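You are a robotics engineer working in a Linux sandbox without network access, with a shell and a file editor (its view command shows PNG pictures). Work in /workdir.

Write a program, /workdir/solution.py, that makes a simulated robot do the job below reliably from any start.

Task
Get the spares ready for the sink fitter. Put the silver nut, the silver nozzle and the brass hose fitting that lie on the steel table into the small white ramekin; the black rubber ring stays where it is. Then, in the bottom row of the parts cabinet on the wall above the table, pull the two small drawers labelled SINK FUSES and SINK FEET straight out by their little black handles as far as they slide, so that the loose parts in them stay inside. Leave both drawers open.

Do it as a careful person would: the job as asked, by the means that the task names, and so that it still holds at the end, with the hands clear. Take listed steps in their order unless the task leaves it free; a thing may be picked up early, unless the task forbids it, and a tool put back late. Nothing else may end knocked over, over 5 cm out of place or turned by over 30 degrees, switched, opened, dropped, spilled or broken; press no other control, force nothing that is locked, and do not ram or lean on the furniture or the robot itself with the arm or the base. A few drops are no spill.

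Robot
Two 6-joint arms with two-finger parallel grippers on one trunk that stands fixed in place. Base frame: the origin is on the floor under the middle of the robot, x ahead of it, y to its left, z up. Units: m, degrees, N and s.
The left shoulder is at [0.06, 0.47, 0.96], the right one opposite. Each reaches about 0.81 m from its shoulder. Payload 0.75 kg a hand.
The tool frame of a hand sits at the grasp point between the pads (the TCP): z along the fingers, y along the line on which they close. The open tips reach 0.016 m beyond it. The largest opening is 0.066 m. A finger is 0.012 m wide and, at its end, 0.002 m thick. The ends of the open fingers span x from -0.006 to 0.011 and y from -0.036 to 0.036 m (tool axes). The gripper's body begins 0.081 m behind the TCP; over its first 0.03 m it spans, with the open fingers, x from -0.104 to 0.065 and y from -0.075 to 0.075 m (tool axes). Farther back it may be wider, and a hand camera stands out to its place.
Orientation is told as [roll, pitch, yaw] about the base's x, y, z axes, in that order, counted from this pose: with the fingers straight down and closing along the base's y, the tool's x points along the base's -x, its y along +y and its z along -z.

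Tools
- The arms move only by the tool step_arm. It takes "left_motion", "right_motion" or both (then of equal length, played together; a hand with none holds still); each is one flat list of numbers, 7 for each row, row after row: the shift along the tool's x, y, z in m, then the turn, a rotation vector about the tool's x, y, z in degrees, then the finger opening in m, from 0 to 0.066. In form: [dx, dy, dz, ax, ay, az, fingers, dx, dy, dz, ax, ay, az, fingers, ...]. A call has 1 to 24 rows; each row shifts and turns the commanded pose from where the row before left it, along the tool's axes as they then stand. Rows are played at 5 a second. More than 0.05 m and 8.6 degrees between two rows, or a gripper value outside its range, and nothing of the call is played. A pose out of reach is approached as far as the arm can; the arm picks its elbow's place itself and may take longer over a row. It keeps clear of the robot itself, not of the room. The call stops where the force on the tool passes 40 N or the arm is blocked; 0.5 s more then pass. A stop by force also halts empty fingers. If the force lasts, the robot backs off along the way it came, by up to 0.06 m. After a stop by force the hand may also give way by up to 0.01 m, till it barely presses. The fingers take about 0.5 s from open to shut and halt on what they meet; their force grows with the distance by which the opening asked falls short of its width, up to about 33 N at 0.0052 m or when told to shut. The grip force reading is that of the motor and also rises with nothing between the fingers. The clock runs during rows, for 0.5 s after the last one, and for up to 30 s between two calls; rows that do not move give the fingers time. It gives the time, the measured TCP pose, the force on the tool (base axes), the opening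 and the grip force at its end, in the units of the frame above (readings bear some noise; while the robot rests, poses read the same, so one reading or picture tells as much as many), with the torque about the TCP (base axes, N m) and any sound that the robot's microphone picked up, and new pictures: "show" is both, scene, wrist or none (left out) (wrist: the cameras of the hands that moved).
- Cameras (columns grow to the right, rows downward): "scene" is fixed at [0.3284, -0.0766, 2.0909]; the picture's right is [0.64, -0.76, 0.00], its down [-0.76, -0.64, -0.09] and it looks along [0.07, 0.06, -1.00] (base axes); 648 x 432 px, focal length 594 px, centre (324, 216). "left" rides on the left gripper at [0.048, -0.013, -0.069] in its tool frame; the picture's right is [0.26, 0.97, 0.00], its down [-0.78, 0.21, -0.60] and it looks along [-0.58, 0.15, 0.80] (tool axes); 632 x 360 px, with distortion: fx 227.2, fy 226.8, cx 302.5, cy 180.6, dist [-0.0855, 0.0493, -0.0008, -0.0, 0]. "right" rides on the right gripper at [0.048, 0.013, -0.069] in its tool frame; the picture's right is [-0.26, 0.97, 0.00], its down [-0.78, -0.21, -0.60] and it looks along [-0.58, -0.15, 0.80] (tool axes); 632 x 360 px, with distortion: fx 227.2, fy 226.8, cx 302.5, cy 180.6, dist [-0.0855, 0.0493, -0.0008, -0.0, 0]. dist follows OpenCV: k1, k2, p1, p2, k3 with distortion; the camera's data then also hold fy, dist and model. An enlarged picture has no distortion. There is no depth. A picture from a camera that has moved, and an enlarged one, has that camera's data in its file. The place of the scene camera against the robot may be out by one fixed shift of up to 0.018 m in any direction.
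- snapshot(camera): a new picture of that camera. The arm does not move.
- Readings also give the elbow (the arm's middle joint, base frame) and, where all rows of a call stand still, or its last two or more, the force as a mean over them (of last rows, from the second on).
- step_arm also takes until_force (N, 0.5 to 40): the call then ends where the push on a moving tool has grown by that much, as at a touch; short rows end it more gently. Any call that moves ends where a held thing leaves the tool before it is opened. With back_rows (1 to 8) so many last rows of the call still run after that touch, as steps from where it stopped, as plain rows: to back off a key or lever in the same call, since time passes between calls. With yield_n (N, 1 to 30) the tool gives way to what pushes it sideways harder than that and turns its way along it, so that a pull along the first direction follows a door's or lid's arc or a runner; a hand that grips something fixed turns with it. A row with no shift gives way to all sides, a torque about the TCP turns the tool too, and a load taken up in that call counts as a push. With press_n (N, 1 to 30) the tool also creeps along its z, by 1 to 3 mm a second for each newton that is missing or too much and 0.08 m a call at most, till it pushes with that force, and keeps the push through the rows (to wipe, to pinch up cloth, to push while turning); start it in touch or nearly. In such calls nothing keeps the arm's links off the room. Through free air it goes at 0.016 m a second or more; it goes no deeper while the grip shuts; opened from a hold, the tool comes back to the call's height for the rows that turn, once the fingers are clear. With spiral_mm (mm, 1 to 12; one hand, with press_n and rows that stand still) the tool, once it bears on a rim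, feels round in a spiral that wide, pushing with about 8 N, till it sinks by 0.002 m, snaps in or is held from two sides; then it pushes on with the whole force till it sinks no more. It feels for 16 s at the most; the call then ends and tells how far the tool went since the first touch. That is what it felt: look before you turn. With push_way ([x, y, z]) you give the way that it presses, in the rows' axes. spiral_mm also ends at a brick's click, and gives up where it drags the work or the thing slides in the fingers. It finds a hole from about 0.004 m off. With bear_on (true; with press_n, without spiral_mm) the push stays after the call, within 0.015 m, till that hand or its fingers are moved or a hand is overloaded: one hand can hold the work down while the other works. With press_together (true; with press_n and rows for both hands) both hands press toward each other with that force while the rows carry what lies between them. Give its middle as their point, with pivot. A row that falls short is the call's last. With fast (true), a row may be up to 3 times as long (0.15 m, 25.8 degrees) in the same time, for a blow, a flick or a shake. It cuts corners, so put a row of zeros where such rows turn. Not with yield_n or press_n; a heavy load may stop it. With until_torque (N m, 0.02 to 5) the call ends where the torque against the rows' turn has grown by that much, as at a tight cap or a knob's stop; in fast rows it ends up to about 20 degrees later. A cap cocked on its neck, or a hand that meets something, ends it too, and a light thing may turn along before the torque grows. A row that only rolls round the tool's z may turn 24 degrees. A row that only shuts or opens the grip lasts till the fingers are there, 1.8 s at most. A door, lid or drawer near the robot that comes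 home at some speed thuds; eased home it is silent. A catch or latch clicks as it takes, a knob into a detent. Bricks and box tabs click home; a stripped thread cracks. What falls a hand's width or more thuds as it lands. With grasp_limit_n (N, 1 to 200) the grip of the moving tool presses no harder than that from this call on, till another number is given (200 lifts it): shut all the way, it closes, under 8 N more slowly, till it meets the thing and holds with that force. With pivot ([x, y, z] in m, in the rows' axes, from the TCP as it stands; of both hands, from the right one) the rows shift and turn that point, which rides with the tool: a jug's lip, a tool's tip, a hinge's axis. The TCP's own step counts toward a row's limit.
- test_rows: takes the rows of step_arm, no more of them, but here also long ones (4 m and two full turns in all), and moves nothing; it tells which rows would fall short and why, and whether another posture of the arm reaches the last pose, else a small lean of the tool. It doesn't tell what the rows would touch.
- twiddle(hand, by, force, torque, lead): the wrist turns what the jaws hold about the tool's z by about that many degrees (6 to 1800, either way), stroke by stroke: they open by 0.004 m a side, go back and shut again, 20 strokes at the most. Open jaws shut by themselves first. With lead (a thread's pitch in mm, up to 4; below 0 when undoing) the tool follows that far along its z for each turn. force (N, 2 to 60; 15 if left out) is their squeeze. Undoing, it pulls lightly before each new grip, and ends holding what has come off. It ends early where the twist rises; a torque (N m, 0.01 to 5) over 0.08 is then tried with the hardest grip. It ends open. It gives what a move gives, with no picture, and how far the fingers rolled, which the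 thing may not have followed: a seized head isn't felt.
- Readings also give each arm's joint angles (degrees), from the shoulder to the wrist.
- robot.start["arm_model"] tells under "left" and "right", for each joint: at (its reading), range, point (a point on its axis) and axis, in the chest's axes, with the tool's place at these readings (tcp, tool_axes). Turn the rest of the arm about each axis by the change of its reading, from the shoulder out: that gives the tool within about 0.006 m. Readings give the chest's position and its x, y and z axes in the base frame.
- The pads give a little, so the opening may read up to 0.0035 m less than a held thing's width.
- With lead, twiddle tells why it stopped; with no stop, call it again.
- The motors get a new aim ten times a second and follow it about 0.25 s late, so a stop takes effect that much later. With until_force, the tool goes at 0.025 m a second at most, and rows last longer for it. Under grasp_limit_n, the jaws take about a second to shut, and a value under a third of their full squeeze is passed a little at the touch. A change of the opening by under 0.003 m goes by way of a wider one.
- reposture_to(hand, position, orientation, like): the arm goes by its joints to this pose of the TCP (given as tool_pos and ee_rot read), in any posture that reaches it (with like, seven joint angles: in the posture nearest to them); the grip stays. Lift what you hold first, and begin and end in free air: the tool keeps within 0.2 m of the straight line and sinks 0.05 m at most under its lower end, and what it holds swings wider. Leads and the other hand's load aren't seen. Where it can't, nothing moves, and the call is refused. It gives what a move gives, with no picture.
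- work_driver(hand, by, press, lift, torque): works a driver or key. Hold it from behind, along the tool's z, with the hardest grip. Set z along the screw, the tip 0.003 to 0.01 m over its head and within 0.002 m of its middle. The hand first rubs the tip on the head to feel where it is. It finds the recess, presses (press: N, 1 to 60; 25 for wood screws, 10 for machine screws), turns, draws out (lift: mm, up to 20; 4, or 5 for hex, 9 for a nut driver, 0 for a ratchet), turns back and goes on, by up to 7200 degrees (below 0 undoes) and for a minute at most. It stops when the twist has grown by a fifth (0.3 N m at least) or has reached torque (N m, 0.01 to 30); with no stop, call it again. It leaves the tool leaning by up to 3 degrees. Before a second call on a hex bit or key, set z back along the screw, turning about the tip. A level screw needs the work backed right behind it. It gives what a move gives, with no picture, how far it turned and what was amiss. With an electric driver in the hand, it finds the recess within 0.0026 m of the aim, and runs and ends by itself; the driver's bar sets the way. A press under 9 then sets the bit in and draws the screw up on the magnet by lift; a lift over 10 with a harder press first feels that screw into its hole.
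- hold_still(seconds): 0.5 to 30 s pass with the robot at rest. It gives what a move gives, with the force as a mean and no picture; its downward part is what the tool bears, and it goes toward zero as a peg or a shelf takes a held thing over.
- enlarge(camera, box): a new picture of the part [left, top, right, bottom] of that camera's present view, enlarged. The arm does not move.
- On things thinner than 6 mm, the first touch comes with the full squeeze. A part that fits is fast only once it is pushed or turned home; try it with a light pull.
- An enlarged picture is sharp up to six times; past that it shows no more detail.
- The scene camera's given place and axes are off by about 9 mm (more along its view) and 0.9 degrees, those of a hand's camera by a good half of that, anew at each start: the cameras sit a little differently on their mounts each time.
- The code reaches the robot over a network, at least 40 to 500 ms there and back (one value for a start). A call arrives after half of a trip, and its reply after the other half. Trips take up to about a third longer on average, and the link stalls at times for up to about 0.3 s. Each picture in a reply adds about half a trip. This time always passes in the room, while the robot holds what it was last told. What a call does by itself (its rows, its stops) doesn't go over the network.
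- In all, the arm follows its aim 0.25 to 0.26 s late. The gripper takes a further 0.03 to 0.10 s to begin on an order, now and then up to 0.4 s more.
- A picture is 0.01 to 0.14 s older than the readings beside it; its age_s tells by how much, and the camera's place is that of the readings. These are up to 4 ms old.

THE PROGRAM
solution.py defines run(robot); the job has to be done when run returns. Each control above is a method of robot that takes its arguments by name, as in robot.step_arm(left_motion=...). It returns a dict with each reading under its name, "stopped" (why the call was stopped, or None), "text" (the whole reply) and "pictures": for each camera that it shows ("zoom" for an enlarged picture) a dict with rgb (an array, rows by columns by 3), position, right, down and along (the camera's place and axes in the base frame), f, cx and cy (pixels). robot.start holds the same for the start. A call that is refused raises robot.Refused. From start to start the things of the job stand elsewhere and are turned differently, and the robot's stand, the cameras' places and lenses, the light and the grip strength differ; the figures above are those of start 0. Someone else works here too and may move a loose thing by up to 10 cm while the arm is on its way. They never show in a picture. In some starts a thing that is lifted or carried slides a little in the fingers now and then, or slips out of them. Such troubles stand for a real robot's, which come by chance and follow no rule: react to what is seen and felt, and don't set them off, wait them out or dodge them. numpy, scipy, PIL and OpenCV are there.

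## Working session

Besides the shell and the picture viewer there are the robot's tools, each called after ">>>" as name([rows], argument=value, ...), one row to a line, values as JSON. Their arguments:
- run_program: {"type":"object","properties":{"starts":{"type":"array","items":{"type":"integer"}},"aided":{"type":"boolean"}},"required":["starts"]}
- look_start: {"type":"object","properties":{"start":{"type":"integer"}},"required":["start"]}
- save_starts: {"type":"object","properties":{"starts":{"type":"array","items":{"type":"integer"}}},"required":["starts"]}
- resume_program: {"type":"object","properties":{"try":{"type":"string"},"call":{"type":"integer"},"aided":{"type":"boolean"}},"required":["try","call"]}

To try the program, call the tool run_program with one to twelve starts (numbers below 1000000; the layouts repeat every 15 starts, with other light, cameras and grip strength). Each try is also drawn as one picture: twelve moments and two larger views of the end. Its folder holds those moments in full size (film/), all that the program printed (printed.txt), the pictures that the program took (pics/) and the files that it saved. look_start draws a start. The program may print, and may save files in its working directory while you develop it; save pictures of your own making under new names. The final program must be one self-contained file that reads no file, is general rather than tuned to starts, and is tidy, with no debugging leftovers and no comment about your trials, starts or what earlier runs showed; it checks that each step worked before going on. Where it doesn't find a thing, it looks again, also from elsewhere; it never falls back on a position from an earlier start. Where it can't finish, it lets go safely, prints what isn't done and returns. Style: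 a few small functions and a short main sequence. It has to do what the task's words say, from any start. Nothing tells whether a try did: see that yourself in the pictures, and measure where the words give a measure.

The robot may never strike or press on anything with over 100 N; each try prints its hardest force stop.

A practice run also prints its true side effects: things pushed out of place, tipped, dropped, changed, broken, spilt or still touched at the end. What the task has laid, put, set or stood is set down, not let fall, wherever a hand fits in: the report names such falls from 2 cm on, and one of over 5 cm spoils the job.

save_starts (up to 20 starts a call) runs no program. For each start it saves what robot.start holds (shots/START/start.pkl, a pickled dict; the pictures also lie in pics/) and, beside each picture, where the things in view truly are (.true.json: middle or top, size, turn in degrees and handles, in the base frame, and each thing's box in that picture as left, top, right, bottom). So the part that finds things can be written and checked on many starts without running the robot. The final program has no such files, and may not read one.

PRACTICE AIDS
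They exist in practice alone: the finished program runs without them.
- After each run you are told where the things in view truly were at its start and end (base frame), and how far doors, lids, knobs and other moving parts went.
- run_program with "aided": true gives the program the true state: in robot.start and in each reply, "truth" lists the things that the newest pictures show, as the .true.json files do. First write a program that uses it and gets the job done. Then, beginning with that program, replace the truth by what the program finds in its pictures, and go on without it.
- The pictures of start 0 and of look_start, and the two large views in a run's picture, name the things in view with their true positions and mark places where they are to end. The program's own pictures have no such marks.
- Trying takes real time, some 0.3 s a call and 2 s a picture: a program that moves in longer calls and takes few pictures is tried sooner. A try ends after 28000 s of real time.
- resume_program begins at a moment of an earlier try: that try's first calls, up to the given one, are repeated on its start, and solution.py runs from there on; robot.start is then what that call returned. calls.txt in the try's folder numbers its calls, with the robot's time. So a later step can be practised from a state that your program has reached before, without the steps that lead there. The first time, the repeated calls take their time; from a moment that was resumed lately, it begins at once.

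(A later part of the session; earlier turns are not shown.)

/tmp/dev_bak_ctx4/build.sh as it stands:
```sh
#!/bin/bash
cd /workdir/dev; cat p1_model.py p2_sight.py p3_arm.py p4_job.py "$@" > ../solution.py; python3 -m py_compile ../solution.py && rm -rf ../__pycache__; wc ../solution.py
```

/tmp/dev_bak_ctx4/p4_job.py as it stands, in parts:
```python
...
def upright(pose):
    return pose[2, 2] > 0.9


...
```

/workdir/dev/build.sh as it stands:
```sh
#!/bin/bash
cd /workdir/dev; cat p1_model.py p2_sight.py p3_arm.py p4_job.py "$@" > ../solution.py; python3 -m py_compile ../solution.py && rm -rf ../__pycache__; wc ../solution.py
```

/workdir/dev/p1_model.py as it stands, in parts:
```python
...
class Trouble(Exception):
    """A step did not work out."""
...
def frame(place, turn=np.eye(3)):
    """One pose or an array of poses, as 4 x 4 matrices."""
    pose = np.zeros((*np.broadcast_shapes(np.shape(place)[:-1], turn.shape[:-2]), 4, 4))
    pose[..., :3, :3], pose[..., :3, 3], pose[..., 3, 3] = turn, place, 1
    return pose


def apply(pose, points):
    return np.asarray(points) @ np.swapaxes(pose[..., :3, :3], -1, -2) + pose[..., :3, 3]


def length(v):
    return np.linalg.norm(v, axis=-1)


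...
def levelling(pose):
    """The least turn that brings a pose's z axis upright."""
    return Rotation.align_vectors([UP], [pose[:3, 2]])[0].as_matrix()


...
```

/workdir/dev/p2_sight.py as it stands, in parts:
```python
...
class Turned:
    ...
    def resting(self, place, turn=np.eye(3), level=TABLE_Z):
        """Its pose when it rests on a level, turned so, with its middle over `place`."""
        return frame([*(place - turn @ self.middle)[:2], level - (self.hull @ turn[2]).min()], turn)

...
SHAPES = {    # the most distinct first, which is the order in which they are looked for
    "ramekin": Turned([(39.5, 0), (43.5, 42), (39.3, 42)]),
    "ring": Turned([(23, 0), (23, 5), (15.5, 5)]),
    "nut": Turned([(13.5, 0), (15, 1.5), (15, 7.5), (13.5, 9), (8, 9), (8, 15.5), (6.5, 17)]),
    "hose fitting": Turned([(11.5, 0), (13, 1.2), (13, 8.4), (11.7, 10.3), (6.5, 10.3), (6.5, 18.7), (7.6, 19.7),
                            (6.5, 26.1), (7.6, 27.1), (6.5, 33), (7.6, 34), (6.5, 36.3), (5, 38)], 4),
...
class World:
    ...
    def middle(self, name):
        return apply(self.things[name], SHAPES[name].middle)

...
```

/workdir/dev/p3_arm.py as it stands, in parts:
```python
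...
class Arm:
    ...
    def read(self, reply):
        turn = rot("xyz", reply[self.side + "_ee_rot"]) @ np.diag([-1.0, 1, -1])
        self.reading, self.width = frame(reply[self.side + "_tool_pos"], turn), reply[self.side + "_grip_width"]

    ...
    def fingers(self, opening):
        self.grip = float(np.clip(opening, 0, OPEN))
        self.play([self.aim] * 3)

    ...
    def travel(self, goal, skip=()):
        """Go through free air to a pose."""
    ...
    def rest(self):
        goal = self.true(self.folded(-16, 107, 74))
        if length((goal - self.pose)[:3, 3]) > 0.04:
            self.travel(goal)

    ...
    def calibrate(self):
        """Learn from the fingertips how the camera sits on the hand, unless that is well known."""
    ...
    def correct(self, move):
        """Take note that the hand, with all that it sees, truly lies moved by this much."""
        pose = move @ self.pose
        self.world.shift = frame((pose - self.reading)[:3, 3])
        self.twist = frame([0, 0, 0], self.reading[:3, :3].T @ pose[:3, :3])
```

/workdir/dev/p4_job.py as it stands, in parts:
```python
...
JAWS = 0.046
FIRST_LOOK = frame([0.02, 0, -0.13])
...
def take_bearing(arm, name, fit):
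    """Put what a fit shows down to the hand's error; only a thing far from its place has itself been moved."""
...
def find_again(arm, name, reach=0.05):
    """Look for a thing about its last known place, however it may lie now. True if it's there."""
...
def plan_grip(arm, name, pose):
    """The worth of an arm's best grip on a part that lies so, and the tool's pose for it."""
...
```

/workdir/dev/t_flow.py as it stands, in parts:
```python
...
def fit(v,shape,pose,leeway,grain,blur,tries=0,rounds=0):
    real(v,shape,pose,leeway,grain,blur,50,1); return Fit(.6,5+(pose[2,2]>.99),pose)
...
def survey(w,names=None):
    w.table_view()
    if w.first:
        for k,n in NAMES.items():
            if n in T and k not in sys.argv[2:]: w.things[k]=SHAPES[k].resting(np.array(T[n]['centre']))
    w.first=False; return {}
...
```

```bash
cd /workdir; cat dev/p4_job.py
```

```text
# ---------------------------------------------------------------- the parts

GRIP_HEIGHT = {"nut": 0.0105, "nozzle": 0.014, "hose fitting": 0.027}
JAWS = 0.046
FIRST_LOOK = frame([0.02, 0, -0.13])
RIM = TABLE_Z + SHAPES["ramekin"].height


def sight(arm, name, guesses, reach, tilt):
    """The best fit of a thing in the hand camera's view, within reach of one of the guessed poses, or None."""
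    shape, grain = SHAPES[name], 0.0006 if name == "ramekin" else 0.0003
    view = arm.look(apply(guesses[0], shape.middle), shape.height + reach)
    leeway = np.diag([reach, reach, min(reach, 0.025), *np.radians([tilt, tilt, 10])])
    fits = [view.fit(shape, pose, leeway, grain, 4 * grain, int(1.5e6 * reach / len(guesses) ** 0.5)) for pose in guesses]
    fits = [view.fit(shape, fit.pose, view.leeway(fit.pose[:3, 3], 0.003, 0.008, 5, 10), grain, grain) for fit in best_of(fits, 6)]
    score, shown = (0.36, 0.75) if reach > 0.02 else (0.3, 0.25)    # a wide search needs more proof
    fits = [fit for fit in fits if fit.score > score and view.shows(apply(fit.pose, shape.hull)).mean() > shown
            and right_colour(view, name, fit.pose)]
    return best_of(fits)[0] if fits else None


def take_bearing(arm, name, fit):
    """Put what a fit shows down to the hand's error; only a thing far from its place has itself been moved."""
    shape = SHAPES[name]
    seen, known = apply(fit.pose, shape.middle), arm.world.middle(name)
    level = levelling(fit.pose) if upright(fit.pose) else np.eye(3)
    moved = length((arm.world.shift[:3, 3] + known - seen)[:2]) > 0.05
    pose = shape.resting(seen if moved else known, level @ fit.pose[:3, :3])
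    arm.correct(frame(apply(pose, shape.middle), level) @ frame(-seen))
    arm.world.things[name] = pose


def find_again(arm, name, reach=0.05):
    """Look for a thing about its last known place, however it may lie now. True if it's there."""
    world, shape, place = arm.world, SHAPES[name], arm.world.middle(name)
    fits = [sight(arm, name, [shape.resting(place, turn) for turn in shape.turns("upright")], reach, 10)]
    if name in PARTS and (not fits[0] or fits[0].score < 0.45 or not upright(world.things[name])):
        fits.append(sight(arm, name, [shape.resting(place, turn) for turn in shape.turns("fallen")], reach, 10))
    fits = [fit for fit in fits if fit and world.on_table(fit.pose[:3, 3])]
    if fits:
        take_bearing(arm, name, best_of(fits)[0])
    else:
        del world.things[name]
    return bool(fits)


def check_bearing(arm, name):
    """See from a thing close by how far off the hand truly is."""
    fit = sight(arm, name, [arm.world.things[name]], 0.012, 4)
    if not fit:
        raise Trouble(f"lost sight of the {name}")
    take_bearing(arm, name, fit)


def close_in(arm, name, goal, within):
    """Go to a pose beside a thing. True if the picture agrees that the hand is there."""
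    arm.settle(goal, within)
    check_bearing(arm, name)
    return length((goal - arm.pose)[:3, 3]) < within + 0.0005


def hand_turns(arm, place):
    """The ways in which a hand might point at a place."""
    x, y, _ = place - SHOULDER[arm.side]
    headings, pitches = np.meshgrid(np.degrees(np.arctan2(y, x)) + np.arange(-60, 61, 10), np.arange(25, 90, 5))
    return pointing(headings.ravel(), pitches.ravel())


def ease(arm, poses, opening, skip=()):
    """How well an arm can take each pose: with room about it, a bent elbow and an untwisted wrist."""
    q = arm.joints(poses)
    value, able = np.full(len(q), -np.inf), reachable(q) & (q[:, 4] > 0.2)
    if able.any():
        q, gap = q[able], arm.clearance(q[able], opening, skip)
        comfort = 3 * np.minimum(q[:, 2], 0.6) - 0.2 * abs(q[:, 3]) - 0.15 * abs(q[:, 5])
        value[able] = np.where(gap > 0.001, 150 * np.minimum(gap, 0.005) + comfort, -np.inf)
    return value


def ramekin_pitch(arm):
    """The steepest pitch at which an arm reaches into the ramekin with ease."""
    place = arm.world.middle("ramekin") if "ramekin" in arm.world.things else arm.world.room[:3, 3] + TABLE_Z * UP
    turns = hand_turns(arm, place)
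    value = ease(arm, frame(place, turns), 0.02, skip=SHAPES) - 0.5 * turns[:, 2, 2]
    return np.arcsin(-turns[value.argmax(), 2, 2])


def plan_grip(arm, name, pose):
    """The worth of an arm's best grip on a part that lies so, and the tool's pose for it."""
    place = apply(pose, SHAPES[name].middle)
    turns = hand_turns(arm, place)
    corner = [*place[:2], TABLE_Z + (GRIP_HEIGHT[name] if upright(pose) else 0.003)]
    grips = frame(corner + 0.002 * np.cross(turns[:, :, 1], UP), turns) @ frame(-FINGER_CORNER)
    ways = [grips, grips @ frame(-0.03 * UP), grips @ FIRST_LOOK, frame(0.04 * UP) @ grips]
    value = np.min([ease(arm, way, JAWS, [name]) for way in ways], 0)
    value -= abs(np.arcsin(-turns[:, 2, 2]) - np.clip(ramekin_pitch(arm), 0.75, 1.2))
    if not upright(pose):
        along = abs(turns[:, :, 1] @ pose[:3, 2])
        value -= 4 * np.minimum(along, np.arccos(along) + 0.3)
    return value.max(), grips[value.argmax()]


def pick_up(arm, name):
    world, shape = arm.world, SHAPES[name]
    arm.fingers(JAWS)
    arm.travel(plan_grip(arm, name, world.things[name])[1] @ FIRST_LOOK)
    arm.calibrate()
    if not find_again(arm, name):
        raise Trouble(f"the {name} is no longer where it was")
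    worth, grip = plan_grip(arm, name, world.things[name])
    if worth == -np.inf:
        raise Trouble(f"the {arm.side} arm has no grip on the {name}")
    arm.travel(grip @ frame(-0.06 * UP))
    for back, within in ((0.06, 0.008), (0.025, 0.004)):
        close_in(arm, name, grip @ frame(-back * UP), within)
    any(close_in(arm, name, grip, 0.0015) for _ in range(4))
    held = np.linalg.inv(arm.pose) @ world.things[name]
    arm.fingers(0)
    if arm.width < 0.007:
        raise Trouble(f"the fingers missed the {name}")
    arm.load = name, frame([0, -apply(held, shape.middle)[1], 0]) @ held
    del world.things[name]
    world.stowed.pop(name, None)
    arm.glide(frame(0.04 * UP) @ arm.pose)


def check_load(arm):
    """See whether the part has slid in the fingers."""
    name, held = arm.load
    fit = sight(arm, name, [arm.pose @ held], 0.008, 15)
    if fit:
        arm.load = name, np.linalg.inv(arm.pose) @ fit.pose


def holding_over(load, places, turns, level):
    """Tool poses that hold a load's middle over these places, with its lowest point on a level."""
    name, held = load
    places = places - turns @ apply(held, SHAPES[name].middle)
    places[..., 2] = level - (turns[..., 2, :] @ apply(held, SHAPES[name].hull).T).min(-1)
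    return frame(places, turns)


def plan_release(arm, load, width):
    """The worth and the pose of the hold that brings a load lowest in the ramekin, leaving room for the rest."""
    (name, held), middle = load, arm.world.middle("ramekin")
    slots = np.mgrid[-0.024:0.025:0.004, -0.024:0.025:0.004, 0:1].reshape(3, -1).T
    slots = slots[length(slots) < 0.034 - SHAPES[name].radius, None]
    poses = holding_over(load, middle + slots, hand_turns(arm, middle), FLOOR_Z + 0.001).reshape(-1, 4, 4)
    balls = hand_balls(width + 0.006, load)
    points, margins = balls[:, :3] @ poses[:, :3, :3].transpose(0, 2, 1) + poses[:, None, :3, 3], balls[:, 3] + 0.002
    falls = np.zeros(len(poses))
    for place, inner, outer, top in arm.world.tubes():
        out = length(points[..., :2] - place[:2])
        over = (out > inner - margins) & (out < outer + margins)
        falls = np.maximum(falls, (over * (top + margins - points[..., 2])).max(1))
    poses = frame(falls[:, None] * UP) @ poses
    tilts = np.arccos(np.clip(poses[:, 2, :3] @ held[:3, 2], -1, 1))
    value = np.minimum(ease(arm, poses, width, SHAPES), ease(arm, frame(0.05 * UP) @ poses, width, SHAPES))
    value += 15 * (apply(poses, held[:3, 3]) - middle)[:, 0] - 90 * falls - np.minimum(tilts, 0.8) ** 2
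    return value.max(), poses[value.argmax()]


def release_pose(arm):
    worth, pose = plan_release(arm, arm.load, arm.width)
    if worth == -np.inf:
        raise Trouble(f"the {arm.side} arm can't reach into the ramekin")
    return pose


def over_rim(arm, pose, gap):
    """A release pose, raised till the load hangs so far over the rim, and drawn in from the ramekin's wall."""
    place = 0.3 * arm.world.middle("ramekin") + 0.7 * apply(pose @ arm.load[1], SHAPES[arm.load[0]].middle)
    return holding_over(arm.load, place, pose[:3, :3], RIM + gap)


def face_ramekin(arm):
    """Carry the load to where the hand camera has all of the ramekin in view."""
    world = arm.world
    for _ in range(3):
        pose = over_rim(arm, release_pose(arm), 0.025)
        hull = apply(world.things["ramekin"], SHAPES["ramekin"].hull)
        for _ in range(10):
            pose = frame(0.01 * np.cross(UP, pose[:3, 1])) @ pose
            if arm.lens.shows(apply(arm.mount.pose @ np.linalg.inv(pose), hull)).all():
                break
        arm.travel(pose)
        if find_again(arm, "ramekin"):
            return
        if not world.survey(["ramekin"]):
            break
    raise Trouble("the ramekin is no longer where it was")


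def let_go(arm, rise):
    """Open the fingers a little and lift them clear. Gives the pose that the part had."""
    (name, held), arm.load = arm.load, None
    pose = arm.pose @ held
    arm.fingers(arm.width + 0.009)
    arm.glide(frame(rise * UP) @ arm.pose, 0.008)
    return pose


def put_in_ramekin(arm):
    world, (name, _) = arm.world, arm.load
    face_ramekin(arm)
    for _ in range(2):
        check_load(arm)
        goal = release_pose(arm)
        close_in(arm, "ramekin", over_rim(arm, goal, 0.012), 0.005)
    arm.lower(goal)
    check_bearing(arm, "ramekin")
    place = apply(arm.pose @ arm.load[1], SHAPES[name].middle)
    if world.off_centre(place) > 0.03 or place[2] > RIM + 0.005:
        raise Trouble(f"the {name} doesn't go into the ramekin")
    turn = let_go(arm, 0.06)[:3, :3]
    world.stowed[name] = frame(-world.middle("ramekin")) @ SHAPES[name].resting(place, turn, FLOOR_Z)


def set_down(arm):
    """Set the load on the table, straight below."""
    name, held = arm.load
    shape = SHAPES[name]
    arm.lower(holding_over(arm.load, apply(arm.pose @ held, shape.middle), arm.pose[:3, :3], TABLE_Z - 0.003))
    pose = let_go(arm, 0.05)
    arm.world.things[name] = shape.resting(apply(pose, shape.middle), pose[:3, :3])


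def put_on_table(arm, origin, taker):
    """Set the load down on a free place near its origin, where the taker has a good grip on it."""
    world, (name, _) = arm.world, arm.load
    arm.glide(frame(0.04 * UP) @ arm.pose)
    check_load(arm)
    held = arm.load[1]
    turns = hand_turns(arm, origin)
    tilts = np.arccos(np.clip(turns[:, 2] @ held[:3, 2], -1, 1))
    best = -np.inf, None
    for place in world.places(0.03, 0.05):
        if world.gaps(place[None] + 0.04 * UP)[0] > 0.035:
            poses = holding_over(arm.load, place, turns, TABLE_Z)
            value = np.minimum(ease(arm, poses, JAWS), ease(arm, frame(0.04 * UP) @ poses, JAWS)) - 4 * tilts
            if value.max() > -np.inf:
                pose = poses[value.argmax()]
                worth = value.max() - 3 * length(place - origin) + plan_grip(taker, name, pose @ held)[0]
                best = max(best, (worth, pose), key=lambda plan: plan[0])
    if best[1] is None:
        raise Trouble(f"no place for the {name}")
    arm.travel(frame(0.04 * UP) @ best[1])
    set_down(arm)


def scout(arms, name):
    """Look for a thing with the hand cameras, first where the scene camera can't see. True if it turns up."""
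    world, shape = arms[0].world, SHAPES[name]
    for place in sorted(world.places(0.1, 0.05), key=lambda place: not world.hidden(place, world.eye)):
        plans = [(*plan_grip(arm, PARTS[-1], shape.resting(place)), arm) for arm in arms]
        worth, grip, arm = max(plans, key=lambda plan: plan[0])
        if worth > -np.inf:
            for other in arms:
                if other is not arm:
                    other.rest()
            arm.travel(grip @ FIRST_LOOK)
            arm.calibrate()
            world.things[name] = shape.resting(place)
            if find_again(arm, name, 0.06):
                return True
    return False


def fetch(arms, name):
    """Take a part to the ramekin or, if no arm reaches both, to where the other arm can fetch it."""
    world = arms[0].world
    for thing in ("ramekin", name):
        if thing not in world.things and not scout(arms, thing):
            raise Trouble(f"the {thing} is nowhere to be seen")
    plans, origin = [], world.middle(name)
    for arm, other in (arms, arms[::-1]):
        worth, grip = plan_grip(arm, name, world.things[name])
        release = plan_release(arm, (name, np.linalg.inv(grip) @ world.things[name]), 0.014)[0]
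        plans.append((worth + max(release, 0), release > 0, arm, other))
    worth, direct, arm, other = max(plans, key=lambda plan: plan[0])
    if worth == -np.inf:
        raise Trouble(f"the {name} is out of reach")
    other.rest()
    pick_up(arm, name)
    try:
        if direct:
            put_in_ramekin(arm)
    finally:
        if arm.load:
            put_on_table(arm, origin, arm if direct else other)


def stand_clear(arms):
    """Let go of whatever is held, and bring both arms to rest."""
    for arm in arms:
        if arm.load:
            set_down(arm)
        if arm.pose[2, 3] < RIM + 0.02:
            arm.fingers(max(arm.grip, JAWS))
            arm.glide(frame(0.05 * UP) @ arm.pose)
        arm.rest()


def stow_parts(arms):
    """Fetch parts till the scene camera shows all of them in the ramekin."""
    world, tries = arms[0].world, dict.fromkeys(PARTS, 5)
    while True:
        stand_clear(arms)
        world.survey()
        name = next((name for name in PARTS if tries[name] and (name in world.things or name not in world.stowed)), None)
        if not name:
            return
        tries[name] -= 1
        attempt(fetch, arms, name)


# ---------------------------------------------------------------- the drawers

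def handle_grip(world, column, back=0.0, out=0.0):
    """The tool's pose for a handle, from below and from the right; or that pose drawn back and out from the wall."""
    place = handle_place(column, 0, world.pulled.get(column, 0) + out)
    return world.room @ frame(place, rot("XZX", [-25, 35, 90])) @ frame([-0.003, 0, -0.006 - back])


def sight_cabinet(arm, column, reach, tilt):
    """Learn where the hand truly is from the shut drawers that its camera has in view."""
    world = arm.world
    handle = apply(world.room, handle_place(column))
    view = arm.look(handle, 0.3)
    places = [handle_place(near, row) for near in range(6)[column:column + 3] for row in range(4) if row or near not in world.pulled]
    shape = drawer_fronts([place for place, point in zip(places, apply(world.room, places))
                           if view.shows(point) and not world.hidden(point, view.eye)] or places, 0.004)
    fit = view.fit(shape, world.room, view.leeway(handle, reach, reach, tilt, tilt), 0.0006, 0.004, int(2.5e6 * reach))
    fit = view.fit(shape, fit.pose, view.leeway(handle, 0.004, 0.006, 2, 2), 0.0006, 0.001)
    if fit.score < 0.3:
        raise Trouble("the drawer fronts were not made out")
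    arm.correct(world.room @ np.linalg.inv(fit.pose))


def read_label(arm, column, back):
    """The wanted label that a drawer bears, if any, read from so far back."""
    world = arm.world
    arm.travel(handle_grip(world, column, back, 0.05))
    sight_cabinet(arm, column, 0.04, 9)
    view = arm.look(apply(world.room, handle_place(column, 0.35, FRONT)), 0.06)
    misfit, label = min((label_misfit(view, world.room, handle_place(column), label), label) for label in LABELS)
    return label if misfit < 0.33 else None


def find_drawers(arm):
    """Go along the bottom row, as far as the arm reaches, till the wanted labels are found. Gives their columns."""
    columns = {}
    arm.fingers(OPEN)
    for back, column in itertools.product((0.06, 0.1, 0.03), range(6)):
        if len(columns) < len(LABELS) and column not in columns.values():
            if reachable(arm.joints(handle_grip(arm.world, column, back, 0.05))):
                columns[attempt(read_label, arm, column, back)] = column
                columns.pop(None, None)
    return columns


def grip_handle(arm, column):
    world = arm.world
    arm.travel(handle_grip(world, column, 0.06, 0.05))
    sight_cabinet(arm, column, 0.025, 5)
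    for back, out, within in ((0.03, 0.01, 0.004), (0, 0, 0.003)):
        arm.settle(handle_grip(world, column, back, out), within)
        sight_cabinet(arm, column, 0.012, 3)
    arm.settle(handle_grip(world, column), 0.002)
    arm.fingers(0)
    if arm.width < 0.003:
        raise Trouble("the fingers missed the handle")


def draw_out(arm, column):
    """Pull slowly along the runners, and then on in small steps till the drawer no longer follows."""
    world, start = arm.world, arm.pose
    out, before = world.room[:3, 1], world.pulled.get(column, 0)
    try:
        arm.glide(frame((TRAVEL - before - 0.005) * out) @ start, 0.006)
        for _ in range(6):
            last = arm.pose
            arm.play([frame(step * out) @ arm.aim for step in (0.002, 0.004, 0.006)])
            if (arm.pose - last)[:3, 3] @ out < 0.003 or arm.width < 0.003:
                break
        arm.play([frame(-0.005 * out) @ arm.aim])
    finally:
        world.pulled[column] = before + (arm.pose - start)[:3, 3] @ out


def measure_drawer(arm, column):
    """See how far a drawer is out."""
    world = arm.world
    sight_cabinet(arm, column, 0.015, 3)
    view = arm.look(apply(world.room, handle_place(column)), 0.3)
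    shape, slide = drawer_fronts([handle_place(column)], 0.001), np.c_[[[0.002], [0.01], [0.002]] * world.room[:3, :3].T, np.zeros((3, 3))]
    fit, = best_of(view.fit(shape, world.room @ frame([0, out, 0]), slide, 0.0006, 0.002) for out in np.arange(0, 0.15, 0.015))
    if fit.score > 0.35:
        world.pulled[column] = (np.linalg.inv(world.room) @ fit.pose)[1, 3]


def pull_drawer(arm, column):
    arm.fingers(0.032)
    try:
        grip_handle(arm, column)
        draw_out(arm, column)
    finally:
        arm.fingers(0.032)
        arm.glide(arm.pose @ frame(-0.05 * UP))
    measure_drawer(arm, column)


def open_drawers(arm):
    """Pull the drawers from left to right, since the hand comes from the right. Gives the labels of the open ones."""
    columns, opened = find_drawers(arm), []
    for label in sorted(columns, key=columns.get, reverse=True):
        for _ in range(4):
            attempt(pull_drawer, arm, columns[label])
            if arm.world.pulled.get(columns[label], 0) > TRAVEL - 0.005:
                opened.append(label)
                break
    return opened


# ---------------------------------------------------------------- the job

def attempt(step, *arguments):
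    """Gives what a step gives; if it runs into trouble, says so and gives None."""
    try:
        return step(*arguments)
    except Trouble as trouble:
        print(trouble)


def run(robot):
    world = attempt(World, robot)
    if not world:
        print("Not done: the parts are not in the ramekin and the drawers are shut.")
        return
    arms = [Arm(side, world) for side in ("right", "left")]
    attempt(stow_parts, arms)
    attempt(stand_clear, arms)
    opened = [] if arms[0].load else attempt(open_drawers, arms[0]) or []
    attempt(stand_clear, arms)
    undone = [f"the {name} is not in the ramekin" for name in PARTS if name not in world.stowed]
    undone += [f"{label} is not fully open" for label in LABELS if label not in opened]
    print("Not done: " + "; ".join(undone) + "." if undone else "All done.")
```

```bash
cd /workdir; cat dev/x_log.py; cat dev/tr.sh; cat dev/show.py; cat dev/t_plate.py; ls runs
```

```text
# ================================================================ development log
import pickle as _pk, time as _time, traceback as _tb
_NAMES={'nut':'wash arm nut','nozzle':'rinse nozzle','hose fitting':'hose tail','ramekin':'ramekin'}
_LOG=[]; _S={'t':0,'n':0,'truth':{},'reply':None,'view':None}
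def _mm(v): return np.round(np.asarray(v)*1000,1)
_OUT=open('trace.txt','w'); _print=print
def _say(*a): _print(f"[{_S['n']:3d} {_S['t']:6.1f}]",*a,flush=True,file=_OUT)
def print(*a): _print(*a); _say('PRINT',*a)
class _Robot:
    def __init__(s,r):
        s.r=r; s.start=r.start; s.Refused=r.Refused; s.note(r.start)
    def note(s,rep):
        _S['t']=rep.get('time',_S['t'])
        for t in rep.get('truth',[]) or []: _S['truth'][t['name']]=t
    def __getattr__(s,k):
        def f(**kw):
            rep=getattr(s.r,k)(**kw); _S['n']+=1; s.note(rep)
            if k not in('enlarge','snapshot'):
                _S['reply']=rep
                if rep['stopped'] or 'short' in rep['text']: _say('   STOP',rep['stopped'],'|',rep['text'][:300].replace('\n',' / ') if not rep['stopped'] else '')
                for key in rep:
                    if 'sound' in key and rep[key]: _say('   SOUND',key,rep[key])
            return rep
        return f
def _keep(tag,view,items=(),**kw):
    e=dict(n=_S['n'],tag=tag,jpg=cv2.imencode('.jpg',view.rgb[...,::-1],[1,96])[1],f=view.f,centre=view.centre,pose=view.pose,pts=[view.project(view.outline(sh,p)[0]).astype(np.float16) for sh,p in items],truth=dict(_S['truth']),**kw)
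    _LOG.append(e); return len(_LOG)-1
def _wrap(owner,name,after=None,before=None):
    get,put=(owner.get,owner.__setitem__) if isinstance(owner,dict) else (lambda k:getattr(owner,k),lambda k,v:setattr(owner,k,v))
    old=get(name)
    def new(*a,**k):
        c=before(*a,**k) if before else None
        r=old(*a,**k)
        if after: after(r,c,*a,**k)
        return r
    put(name,new)
_G=globals(); _FITS=[]
_wrap(View,'fit',lambda r,c,v,shape,*a,**k:_FITS.append((shape,r)))
def _looked(r,c,*a,**k): _S['view']=r; _S['pose0']=r.pose; _FITS.clear()
_wrap(Arm,'look',_looked); _wrap(World,'table_view',_looked)
def _st(arm):
    r=_S['reply'] or {}
    return f"lead {_mm((arm.aim-arm.reading)[:3,3])} F {r.get(arm.side+'_force')} w {arm.width} bend {np.degrees(inverse(arm.side,arm.reading)[2]):.0f}"
def _desc(arm,P):
    q=np.degrees(arm.joints(P)); return f"at {_mm(P[:3,3])} pitch {np.degrees(np.arcsin(-P[2,2])):.0f} q {np.round(q)}"
def _sight(r,c,arm,name,guesses,reach,tilt):
    b=r or best_of([f for _,f in _FITS[-min(6,len(guesses)):]])[0]
    i=_keep(f"{name} {b.score:.2f}{'' if r else ' NO'}",_S['view'],[(SHAPES[name],b.pose)],name=name,guess=guesses[0],fit=b.pose,hand=arm.pose,width=arm.width,reach=reach)
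    _say(f"  sight#{i} {name} n={len(guesses)} score {b.score:.2f} merit {b.merit:.1f} {'' if r else 'REJECTED'} shift {_mm(apply(b.pose,SHAPES[name].middle)-apply(guesses[0],SHAPES[name].middle))} tilt {np.degrees(np.arccos(min(b.pose[2,2],1))):.1f}")
_wrap(_G,'sight',_sight)
def _cal(r,c,arm):
    if c<0.9:
        i=_keep(f"fingers {_FITS[-1][1].score:.2f}",_S['view'],[(_FITS[-1][0],_FITS[-1][1].pose)])
        _say(f"  calibrate#{i} {arm.side} {_FITS[-1][1].score:.2f} mount {_mm(arm.mount.pose[:3,3])}")
_wrap(Arm,'calibrate',_cal,lambda arm:arm.mount.score)
def _survey(r,c,w,names=SHAPES):
    i=_keep('survey',_S['view'],[(SHAPES[n],f.pose) for n,f in r.items()],room=w.room,things=dict(w.things))
    def one(n,f):
        p=apply(f.pose,SHAPES[n].middle); t=_S['truth'].get(_NAMES.get(n))
        return f"{n[:4]} {f.score:.2f}"+(' IN' if n in w.stowed and n not in w.things else '')+(f" t{np.degrees(np.arccos(min(1,f.pose[2,2]))):.0f}" if f.pose[2,2]<.97 else '')+(f" e{np.round(_mm(p[:2]-t['centre'][:2]))}" if t else '')
    _say(f"survey#{i} cpu {_time.process_time()-c:.0f}s",'; '.join(one(n,f) for n,f in r.items()),*(['| MISSING',[n for n in names if n not in r]] if len(r)<len(names) else []))
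_wrap(World,'survey',_survey,lambda *a:_time.process_time())
_wrap(World,'find_room',lambda r,c,w:_say('room',_mm(w.room[:3,3]),round(np.degrees(np.arctan2(w.room[1,0],w.room[0,0])),1)))
_wrap(Arm,'settle',lambda r,c,arm,goal,*a:_say(f"  settle {r} calls {_S['n']-c} miss {_mm((arm.pose-goal)[:3,3])} deg {degrees_apart(arm.pose,goal):.1f}",_st(arm)),lambda *a:_S['n'])
_wrap(Arm,'travel',lambda r,c,arm,goal,*a:_say(f" travel {arm.side} {_desc(arm,goal)} miss {_mm((arm.pose-goal)[:3,3])}",_st(arm)))
_wrap(Arm,'fingers',lambda r,c,arm,o:_say(f"  fingers {o:.4f} moved {_mm(arm.pose[:3,3]-c)}",_st(arm)),lambda arm,o:arm.pose[:3,3])
for _n in ('pick_up','put_in_ramekin','put_on_table','set_down','scout','pull_drawer','find_drawers'):
    _wrap(_G,_n,None,lambda arm,*a,_n=_n:_say('==',_n,getattr(arm,'side',''),[x for x in a if isinstance(x,(str,int))]))
def _rel(r,c,arm):
    low=apply(r@arm.load[1],SHAPES[arm.load[0]].hull)[:,2].min()-FLOOR_Z
    _say(f"  release plan fall {low*1000:.0f} slot {_mm((apply(r,arm.load[1][:3,3])-arm.world.middle('ramekin'))[:2])} held {_mm(arm.load[1][:3,3])}",_desc(arm,r))
_wrap(_G,'release_pose',_rel)
_wrap(Arm,'lower',lambda r,c,arm,goal:_say(f"  lower miss {_mm((arm.pose-goal)[:3,3])}",_st(arm)))
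_wrap(_G,'find_again',lambda r,c,arm,*a:_say(f"  found {r} shift {_mm(arm.world.shift[:3,3])} twist {degrees_apart(arm.twist,np.eye(4)):.1f}"))
def _letgo(arm,rise):
    n,held=arm.load; T=_S['truth']; w=arm.world
    if _NAMES[n] in T and 'ramekin' in w.things and 'ramekin' in T:
        t=T[_NAMES[n]]; P=arm.pose@held
        _say(f" LETGO {n} believed {_mm((apply(P,SHAPES[n].middle)-w.middle('ramekin'))[:2])} gap {1000*(apply(P,SHAPES[n].hull)[:,2].min()-FLOOR_Z):.0f} tilt {np.degrees(np.arccos(min(1,P[2,2]))):.0f} true {_mm(np.subtract(t['centre'],T['ramekin']['centre'])[:2])} gap {1000*(t['foot_top_z'][0]-FLOOR_Z):.0f} tilt {t.get('tilt')}")
_wrap(_G,'let_go',None,_letgo)
def _cab(arm,column,reach,tilt,old=sight_cabinet):
    before=arm.pose
    try: return old(arm,column,reach,tilt)
    finally:
        v=_S['view']; sh,f=_FITS[-1]
        i=_keep(f"cab{column} {f.score:.2f}",v,[(sh,f.pose)],room=arm.world.room,fit=f.pose,hand=before,column=column,pulled=dict(arm.world.pulled))
        _say(f"  cabinet#{i} col {column} score {f.score:.2f} moved(room) {_mm((arm.pose-before)[:3,3]@arm.world.room[:3,:3])} deg {degrees_apart(arm.pose,before):.1f}")
sight_cabinet=_cab
_wrap(_G,'label_misfit',lambda r,c,v,room,h,text:_say(f"  label#{_keep('label',v,room=room,handle=h) if text==LABELS[0] else ''} {text} {r:.2f}"))
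def _meas(r,c,arm,column):
    sh,f=max(_FITS,key=lambda p:p[1].merit); i=_keep(f"out {f.score:.2f}",_S['view'],[(sh,f.pose)])
    _say(f"  drawer#{i} col {column} felt {c} seen {arm.world.pulled[column]:.4f} score {f.score:.2f}",np.round([f.score for _,f in _FITS],2))
_wrap(_G,'measure_drawer',_meas,lambda arm,column:arm.world.pulled.get(column))
_run=run
def run(robot):
    np.set_printoptions(suppress=True,linewidth=250)
    try: _run(_Robot(robot))
    finally:
        _say('cpu',round(_time.process_time())); _pk.dump(_LOG,open('log.pkl','wb'))
#!/bin/bash
# tr.sh run from to : compact trace
awk -v a=${2:-0} -v b=${3:-99999} '{n=$0; sub(/^\[ */,"",n); split(n,x," "); if (x[1]+0>=a && x[1]+0<=b) print}' /workdir/runs/$1/trace.txt | sed -E 's/  */ /g; s/\[ /[/g; s/ \]/]/g; s/ merit [0-9.-]*//; s/^\[([0-9]+) [0-9.]+\]/\1/; s/ up 1.00//g; s/([0-9])\.([] ])/\1\2/g' | cut -c1-260
import sys,pickle,cv2,numpy as np,re,glob
# show.py run regex cols scale [raw]
run=sys.argv[1]; pat=sys.argv[2]; cols=int(sys.argv[3]); sc=float(sys.argv[4]); ims=[]
for d in sorted(glob.glob(f'/workdir/runs/{run}')):
  for k,e in enumerate(pickle.load(open(d+'/log.pkl','rb'))):
    if re.search(pat,f"{k}:{e['tag']}"):
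        im=cv2.imdecode(e['jpg'],1); s=sc*632/im.shape[1] if e['tag']=='survey' else sc
        im=cv2.resize(im,None,fx=s,fy=s,interpolation=cv2.INTER_AREA)
        if len(sys.argv)<6:
          for P in e['pts']:
            for u in (P.astype(float)+.5)*s-.5:
                if np.all(abs(u)<5000): cv2.circle(im,(int(u[0]*16),int(u[1]*16)),7,(0,0,255),-1,cv2.LINE_AA,4)
        cv2.putText(im,f"{d.split('start')[-1]} {k}:{e['tag']}",(3,12),0,0.45,(0,255,255),1); ims.append(im)
H=max(i.shape[0] for i in ims);W=max(i.shape[1] for i in ims)
o=np.zeros(((len(ims)+cols-1)//cols*H,cols*W,3),np.uint8)
for k,im in enumerate(ims): o[k//cols*H:k//cols*H+im.shape[0],k%cols*W:k%cols*W+im.shape[1]]=im
cv2.imwrite('/tmp/m.png',o); print(len(ims),o.shape)
import sys,os; sys.path.insert(0,'/workdir/dev')
from vis import *
class R: pass
if not os.path.exists('/tmp/rooms.pkl'):
    D={}
    for i in range(20):
        s,T=load(i); r=R(); r.start=s; w=World(r); D[i]=(w.correction,w.room)
    pickle.dump(D,open('/tmp/rooms.pkl','wb'))
D=pickle.load(open('/tmp/rooms.pkl','rb'))
x0,x1,y1,z=map(float,sys.argv[1:5]); E=[]
plate=lambda eye: strokes([[[x0,-y1,z],[x1,-y1,z],[x1,y1,z],[x0,y1,z]]],0.004)
for i in range(20):
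    s,T=load(i); C,room=D[i]; v=View(s['pictures']['scene'],C)
    f=v.fit(plate,np.eye(4),np.diag([.05,.05,0,0,0,.03]),0.002,0.004,10000)
    new=np.linalg.inv(f.pose)@room; mid=[0.15,0.05,0]; true=apply(frame(origin(T),RC),mid)
    e0,e1=apply(room,mid)-true,apply(new,mid)-true; E.append(e1)
    print(i,f"{f.score:.2f}",np.round(e0[:2]*1000),np.round(e1[:2]*1000),'yaw',round(np.degrees(np.arctan2(room[1,0],room[0,0]))-45,1),round(np.degrees(np.arctan2(new[1,0],new[0,0]))-45,1),'eye',np.round(v.eye,2))
print(np.mean(E,0)*1000,np.std(E,0)*1000)
002_start2
003_start8
004_start8
005_start4
005_start9
006_start20
007_start21
007_start30
007_start34
008_start30
009_start101
009_start106
009_start113
010_start101
010_start106
010_start113
011_start0
011_start11
011_start6
012_start106
```

```bash
cd /workdir/dev; mkdir -p old/v11; cp p?_*.py x_log.py old/v11/; python3 - <<'E'
s=open('p4_job.py').read()
old=s[s.index('def take_bearing'):s.index('def find_again')]
new='''def take_bearing(arm, name, fit):
    """Put what a fit shows down to the hand's error; only a thing far from its place has itself been moved."""
    shape, hand = SHAPES[name], arm.pose[:3, 3]
    seen, known = apply(fit.pose, shape.middle), arm.world.middle(name)
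    level = levelling(fit.pose) if upright(fit.pose) else np.eye(3)
    place = hand + level @ (seen - hand)
    pose = shape.resting(place if length((place - known)[:2]) > 0.02 else known, level @ fit.pose[:3, :3])
    arm.correct(frame(apply(pose, shape.middle), level) @ frame(-seen))
    arm.world.things[name] = pose


'''
s=s.replace(old,new)
old=s[s.index('def pick_up'):s.index('    worth, grip = plan_grip(arm, name, world.things[name])\n    if worth == -np.inf:\n        raise Trouble(f"the {arm.side} arm has no grip')]
new='''def face_part(arm, name):
    """Go to where the hand camera sees a part, and sees it at the same place as the scene camera does."""
    world = arm.world
    for _ in range(3):
        known = world.middle(name)
        arm.travel(plan_grip(arm, name, world.things[name])[1] @ FIRST_LOOK)
        arm.calibrate()
        if not find_again(arm, name):
            break
        seen = world.middle(name)
        if length((seen - known)[:2]) < 0.001:
            return
        arm.rest()
        if name in world.survey() and name in world.things:
            world.shift = frame((world.middle(name) - seen) * [1, 1, 0]) @ world.shift
    raise Trouble(f"the {name} is no longer where it was")


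def pick_up(arm, name):
    world, shape = arm.world, SHAPES[name]
    arm.fingers(JAWS)
    face_part(arm, name)
'''
s=s.replace(old,new)
open('p4_job.py','w').write(s)
E
sed -n '/^def face_part/,/^def check_load/p' p4_job.py; ./build.sh x_log.py; export OMP_NUM_THREADS=1 OPENBLAS_NUM_THREADS=1; timeout 500 python3 t_flow.py 3 | tail -20
```

```text
def face_part(arm, name):
    """Go to where the hand camera sees a part, and sees it at the same place as the scene camera does."""
    world = arm.world
    for _ in range(3):
        known = world.middle(name)
        arm.travel(plan_grip(arm, name, world.things[name])[1] @ FIRST_LOOK)
        arm.calibrate()
        if not find_again(arm, name):
            break
        seen = world.middle(name)
        if length((seen - known)[:2]) < 0.001:
            return
        arm.rest()
        if name in world.survey() and name in world.things:
            world.shift = frame((world.middle(name) - seen) * [1, 1, 0]) @ world.shift
    raise Trouble(f"the {name} is no longer where it was")


def pick_up(arm, name):
    world, shape = arm.world, SHAPES[name]
    arm.fingers(JAWS)
    face_part(arm, name)
    worth, grip = plan_grip(arm, name, world.things[name])
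    if worth == -np.inf:
        raise Trouble(f"the {arm.side} arm has no grip on the {name}")
    arm.travel(grip @ frame(-0.06 * UP))
    for back, within in ((0.06, 0.008), (0.025, 0.004)):
        close_in(arm, name, grip @ frame(-back * UP), within)
    any(close_in(arm, name, grip, 0.0015) for _ in range(4))
    held = np.linalg.inv(arm.pose) @ world.things[name]
    arm.fingers(0)
    if arm.width < 0.007:
        raise Trouble(f"the fingers missed the {name}")
    arm.load = name, frame([0, -apply(held, shape.middle)[1], 0]) @ held
    del world.things[name]
    world.stowed.pop(name, None)
    arm.glide(frame(0.04 * UP) @ arm.pose)


def check_load(arm):
 1272  7438 64226 ../solution.py
Not done: SINK FUSES is not fully open; SINK FEET is not fully open.
```

```bash
cd /workdir/dev; python3 - <<'E'
s=open('p4_job.py').read()
s=s.replace('''        arm.rest()
        if name in world.survey() and name in world.things:
            world.shift = frame((world.middle(name) - seen) * [1, 1, 0]) @ world.shift
''','''        arm.rest()
        shown = world.survey()
        if name not in world.things:
            break
        if name in shown:
            world.shift = frame((world.middle(name) - seen) * [1, 1, 0]) @ world.shift
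''')
open('p4_job.py','w').write(s)
E
./build.sh x_log.py
```

```text
 1275  7443 64278 ../solution.py
```

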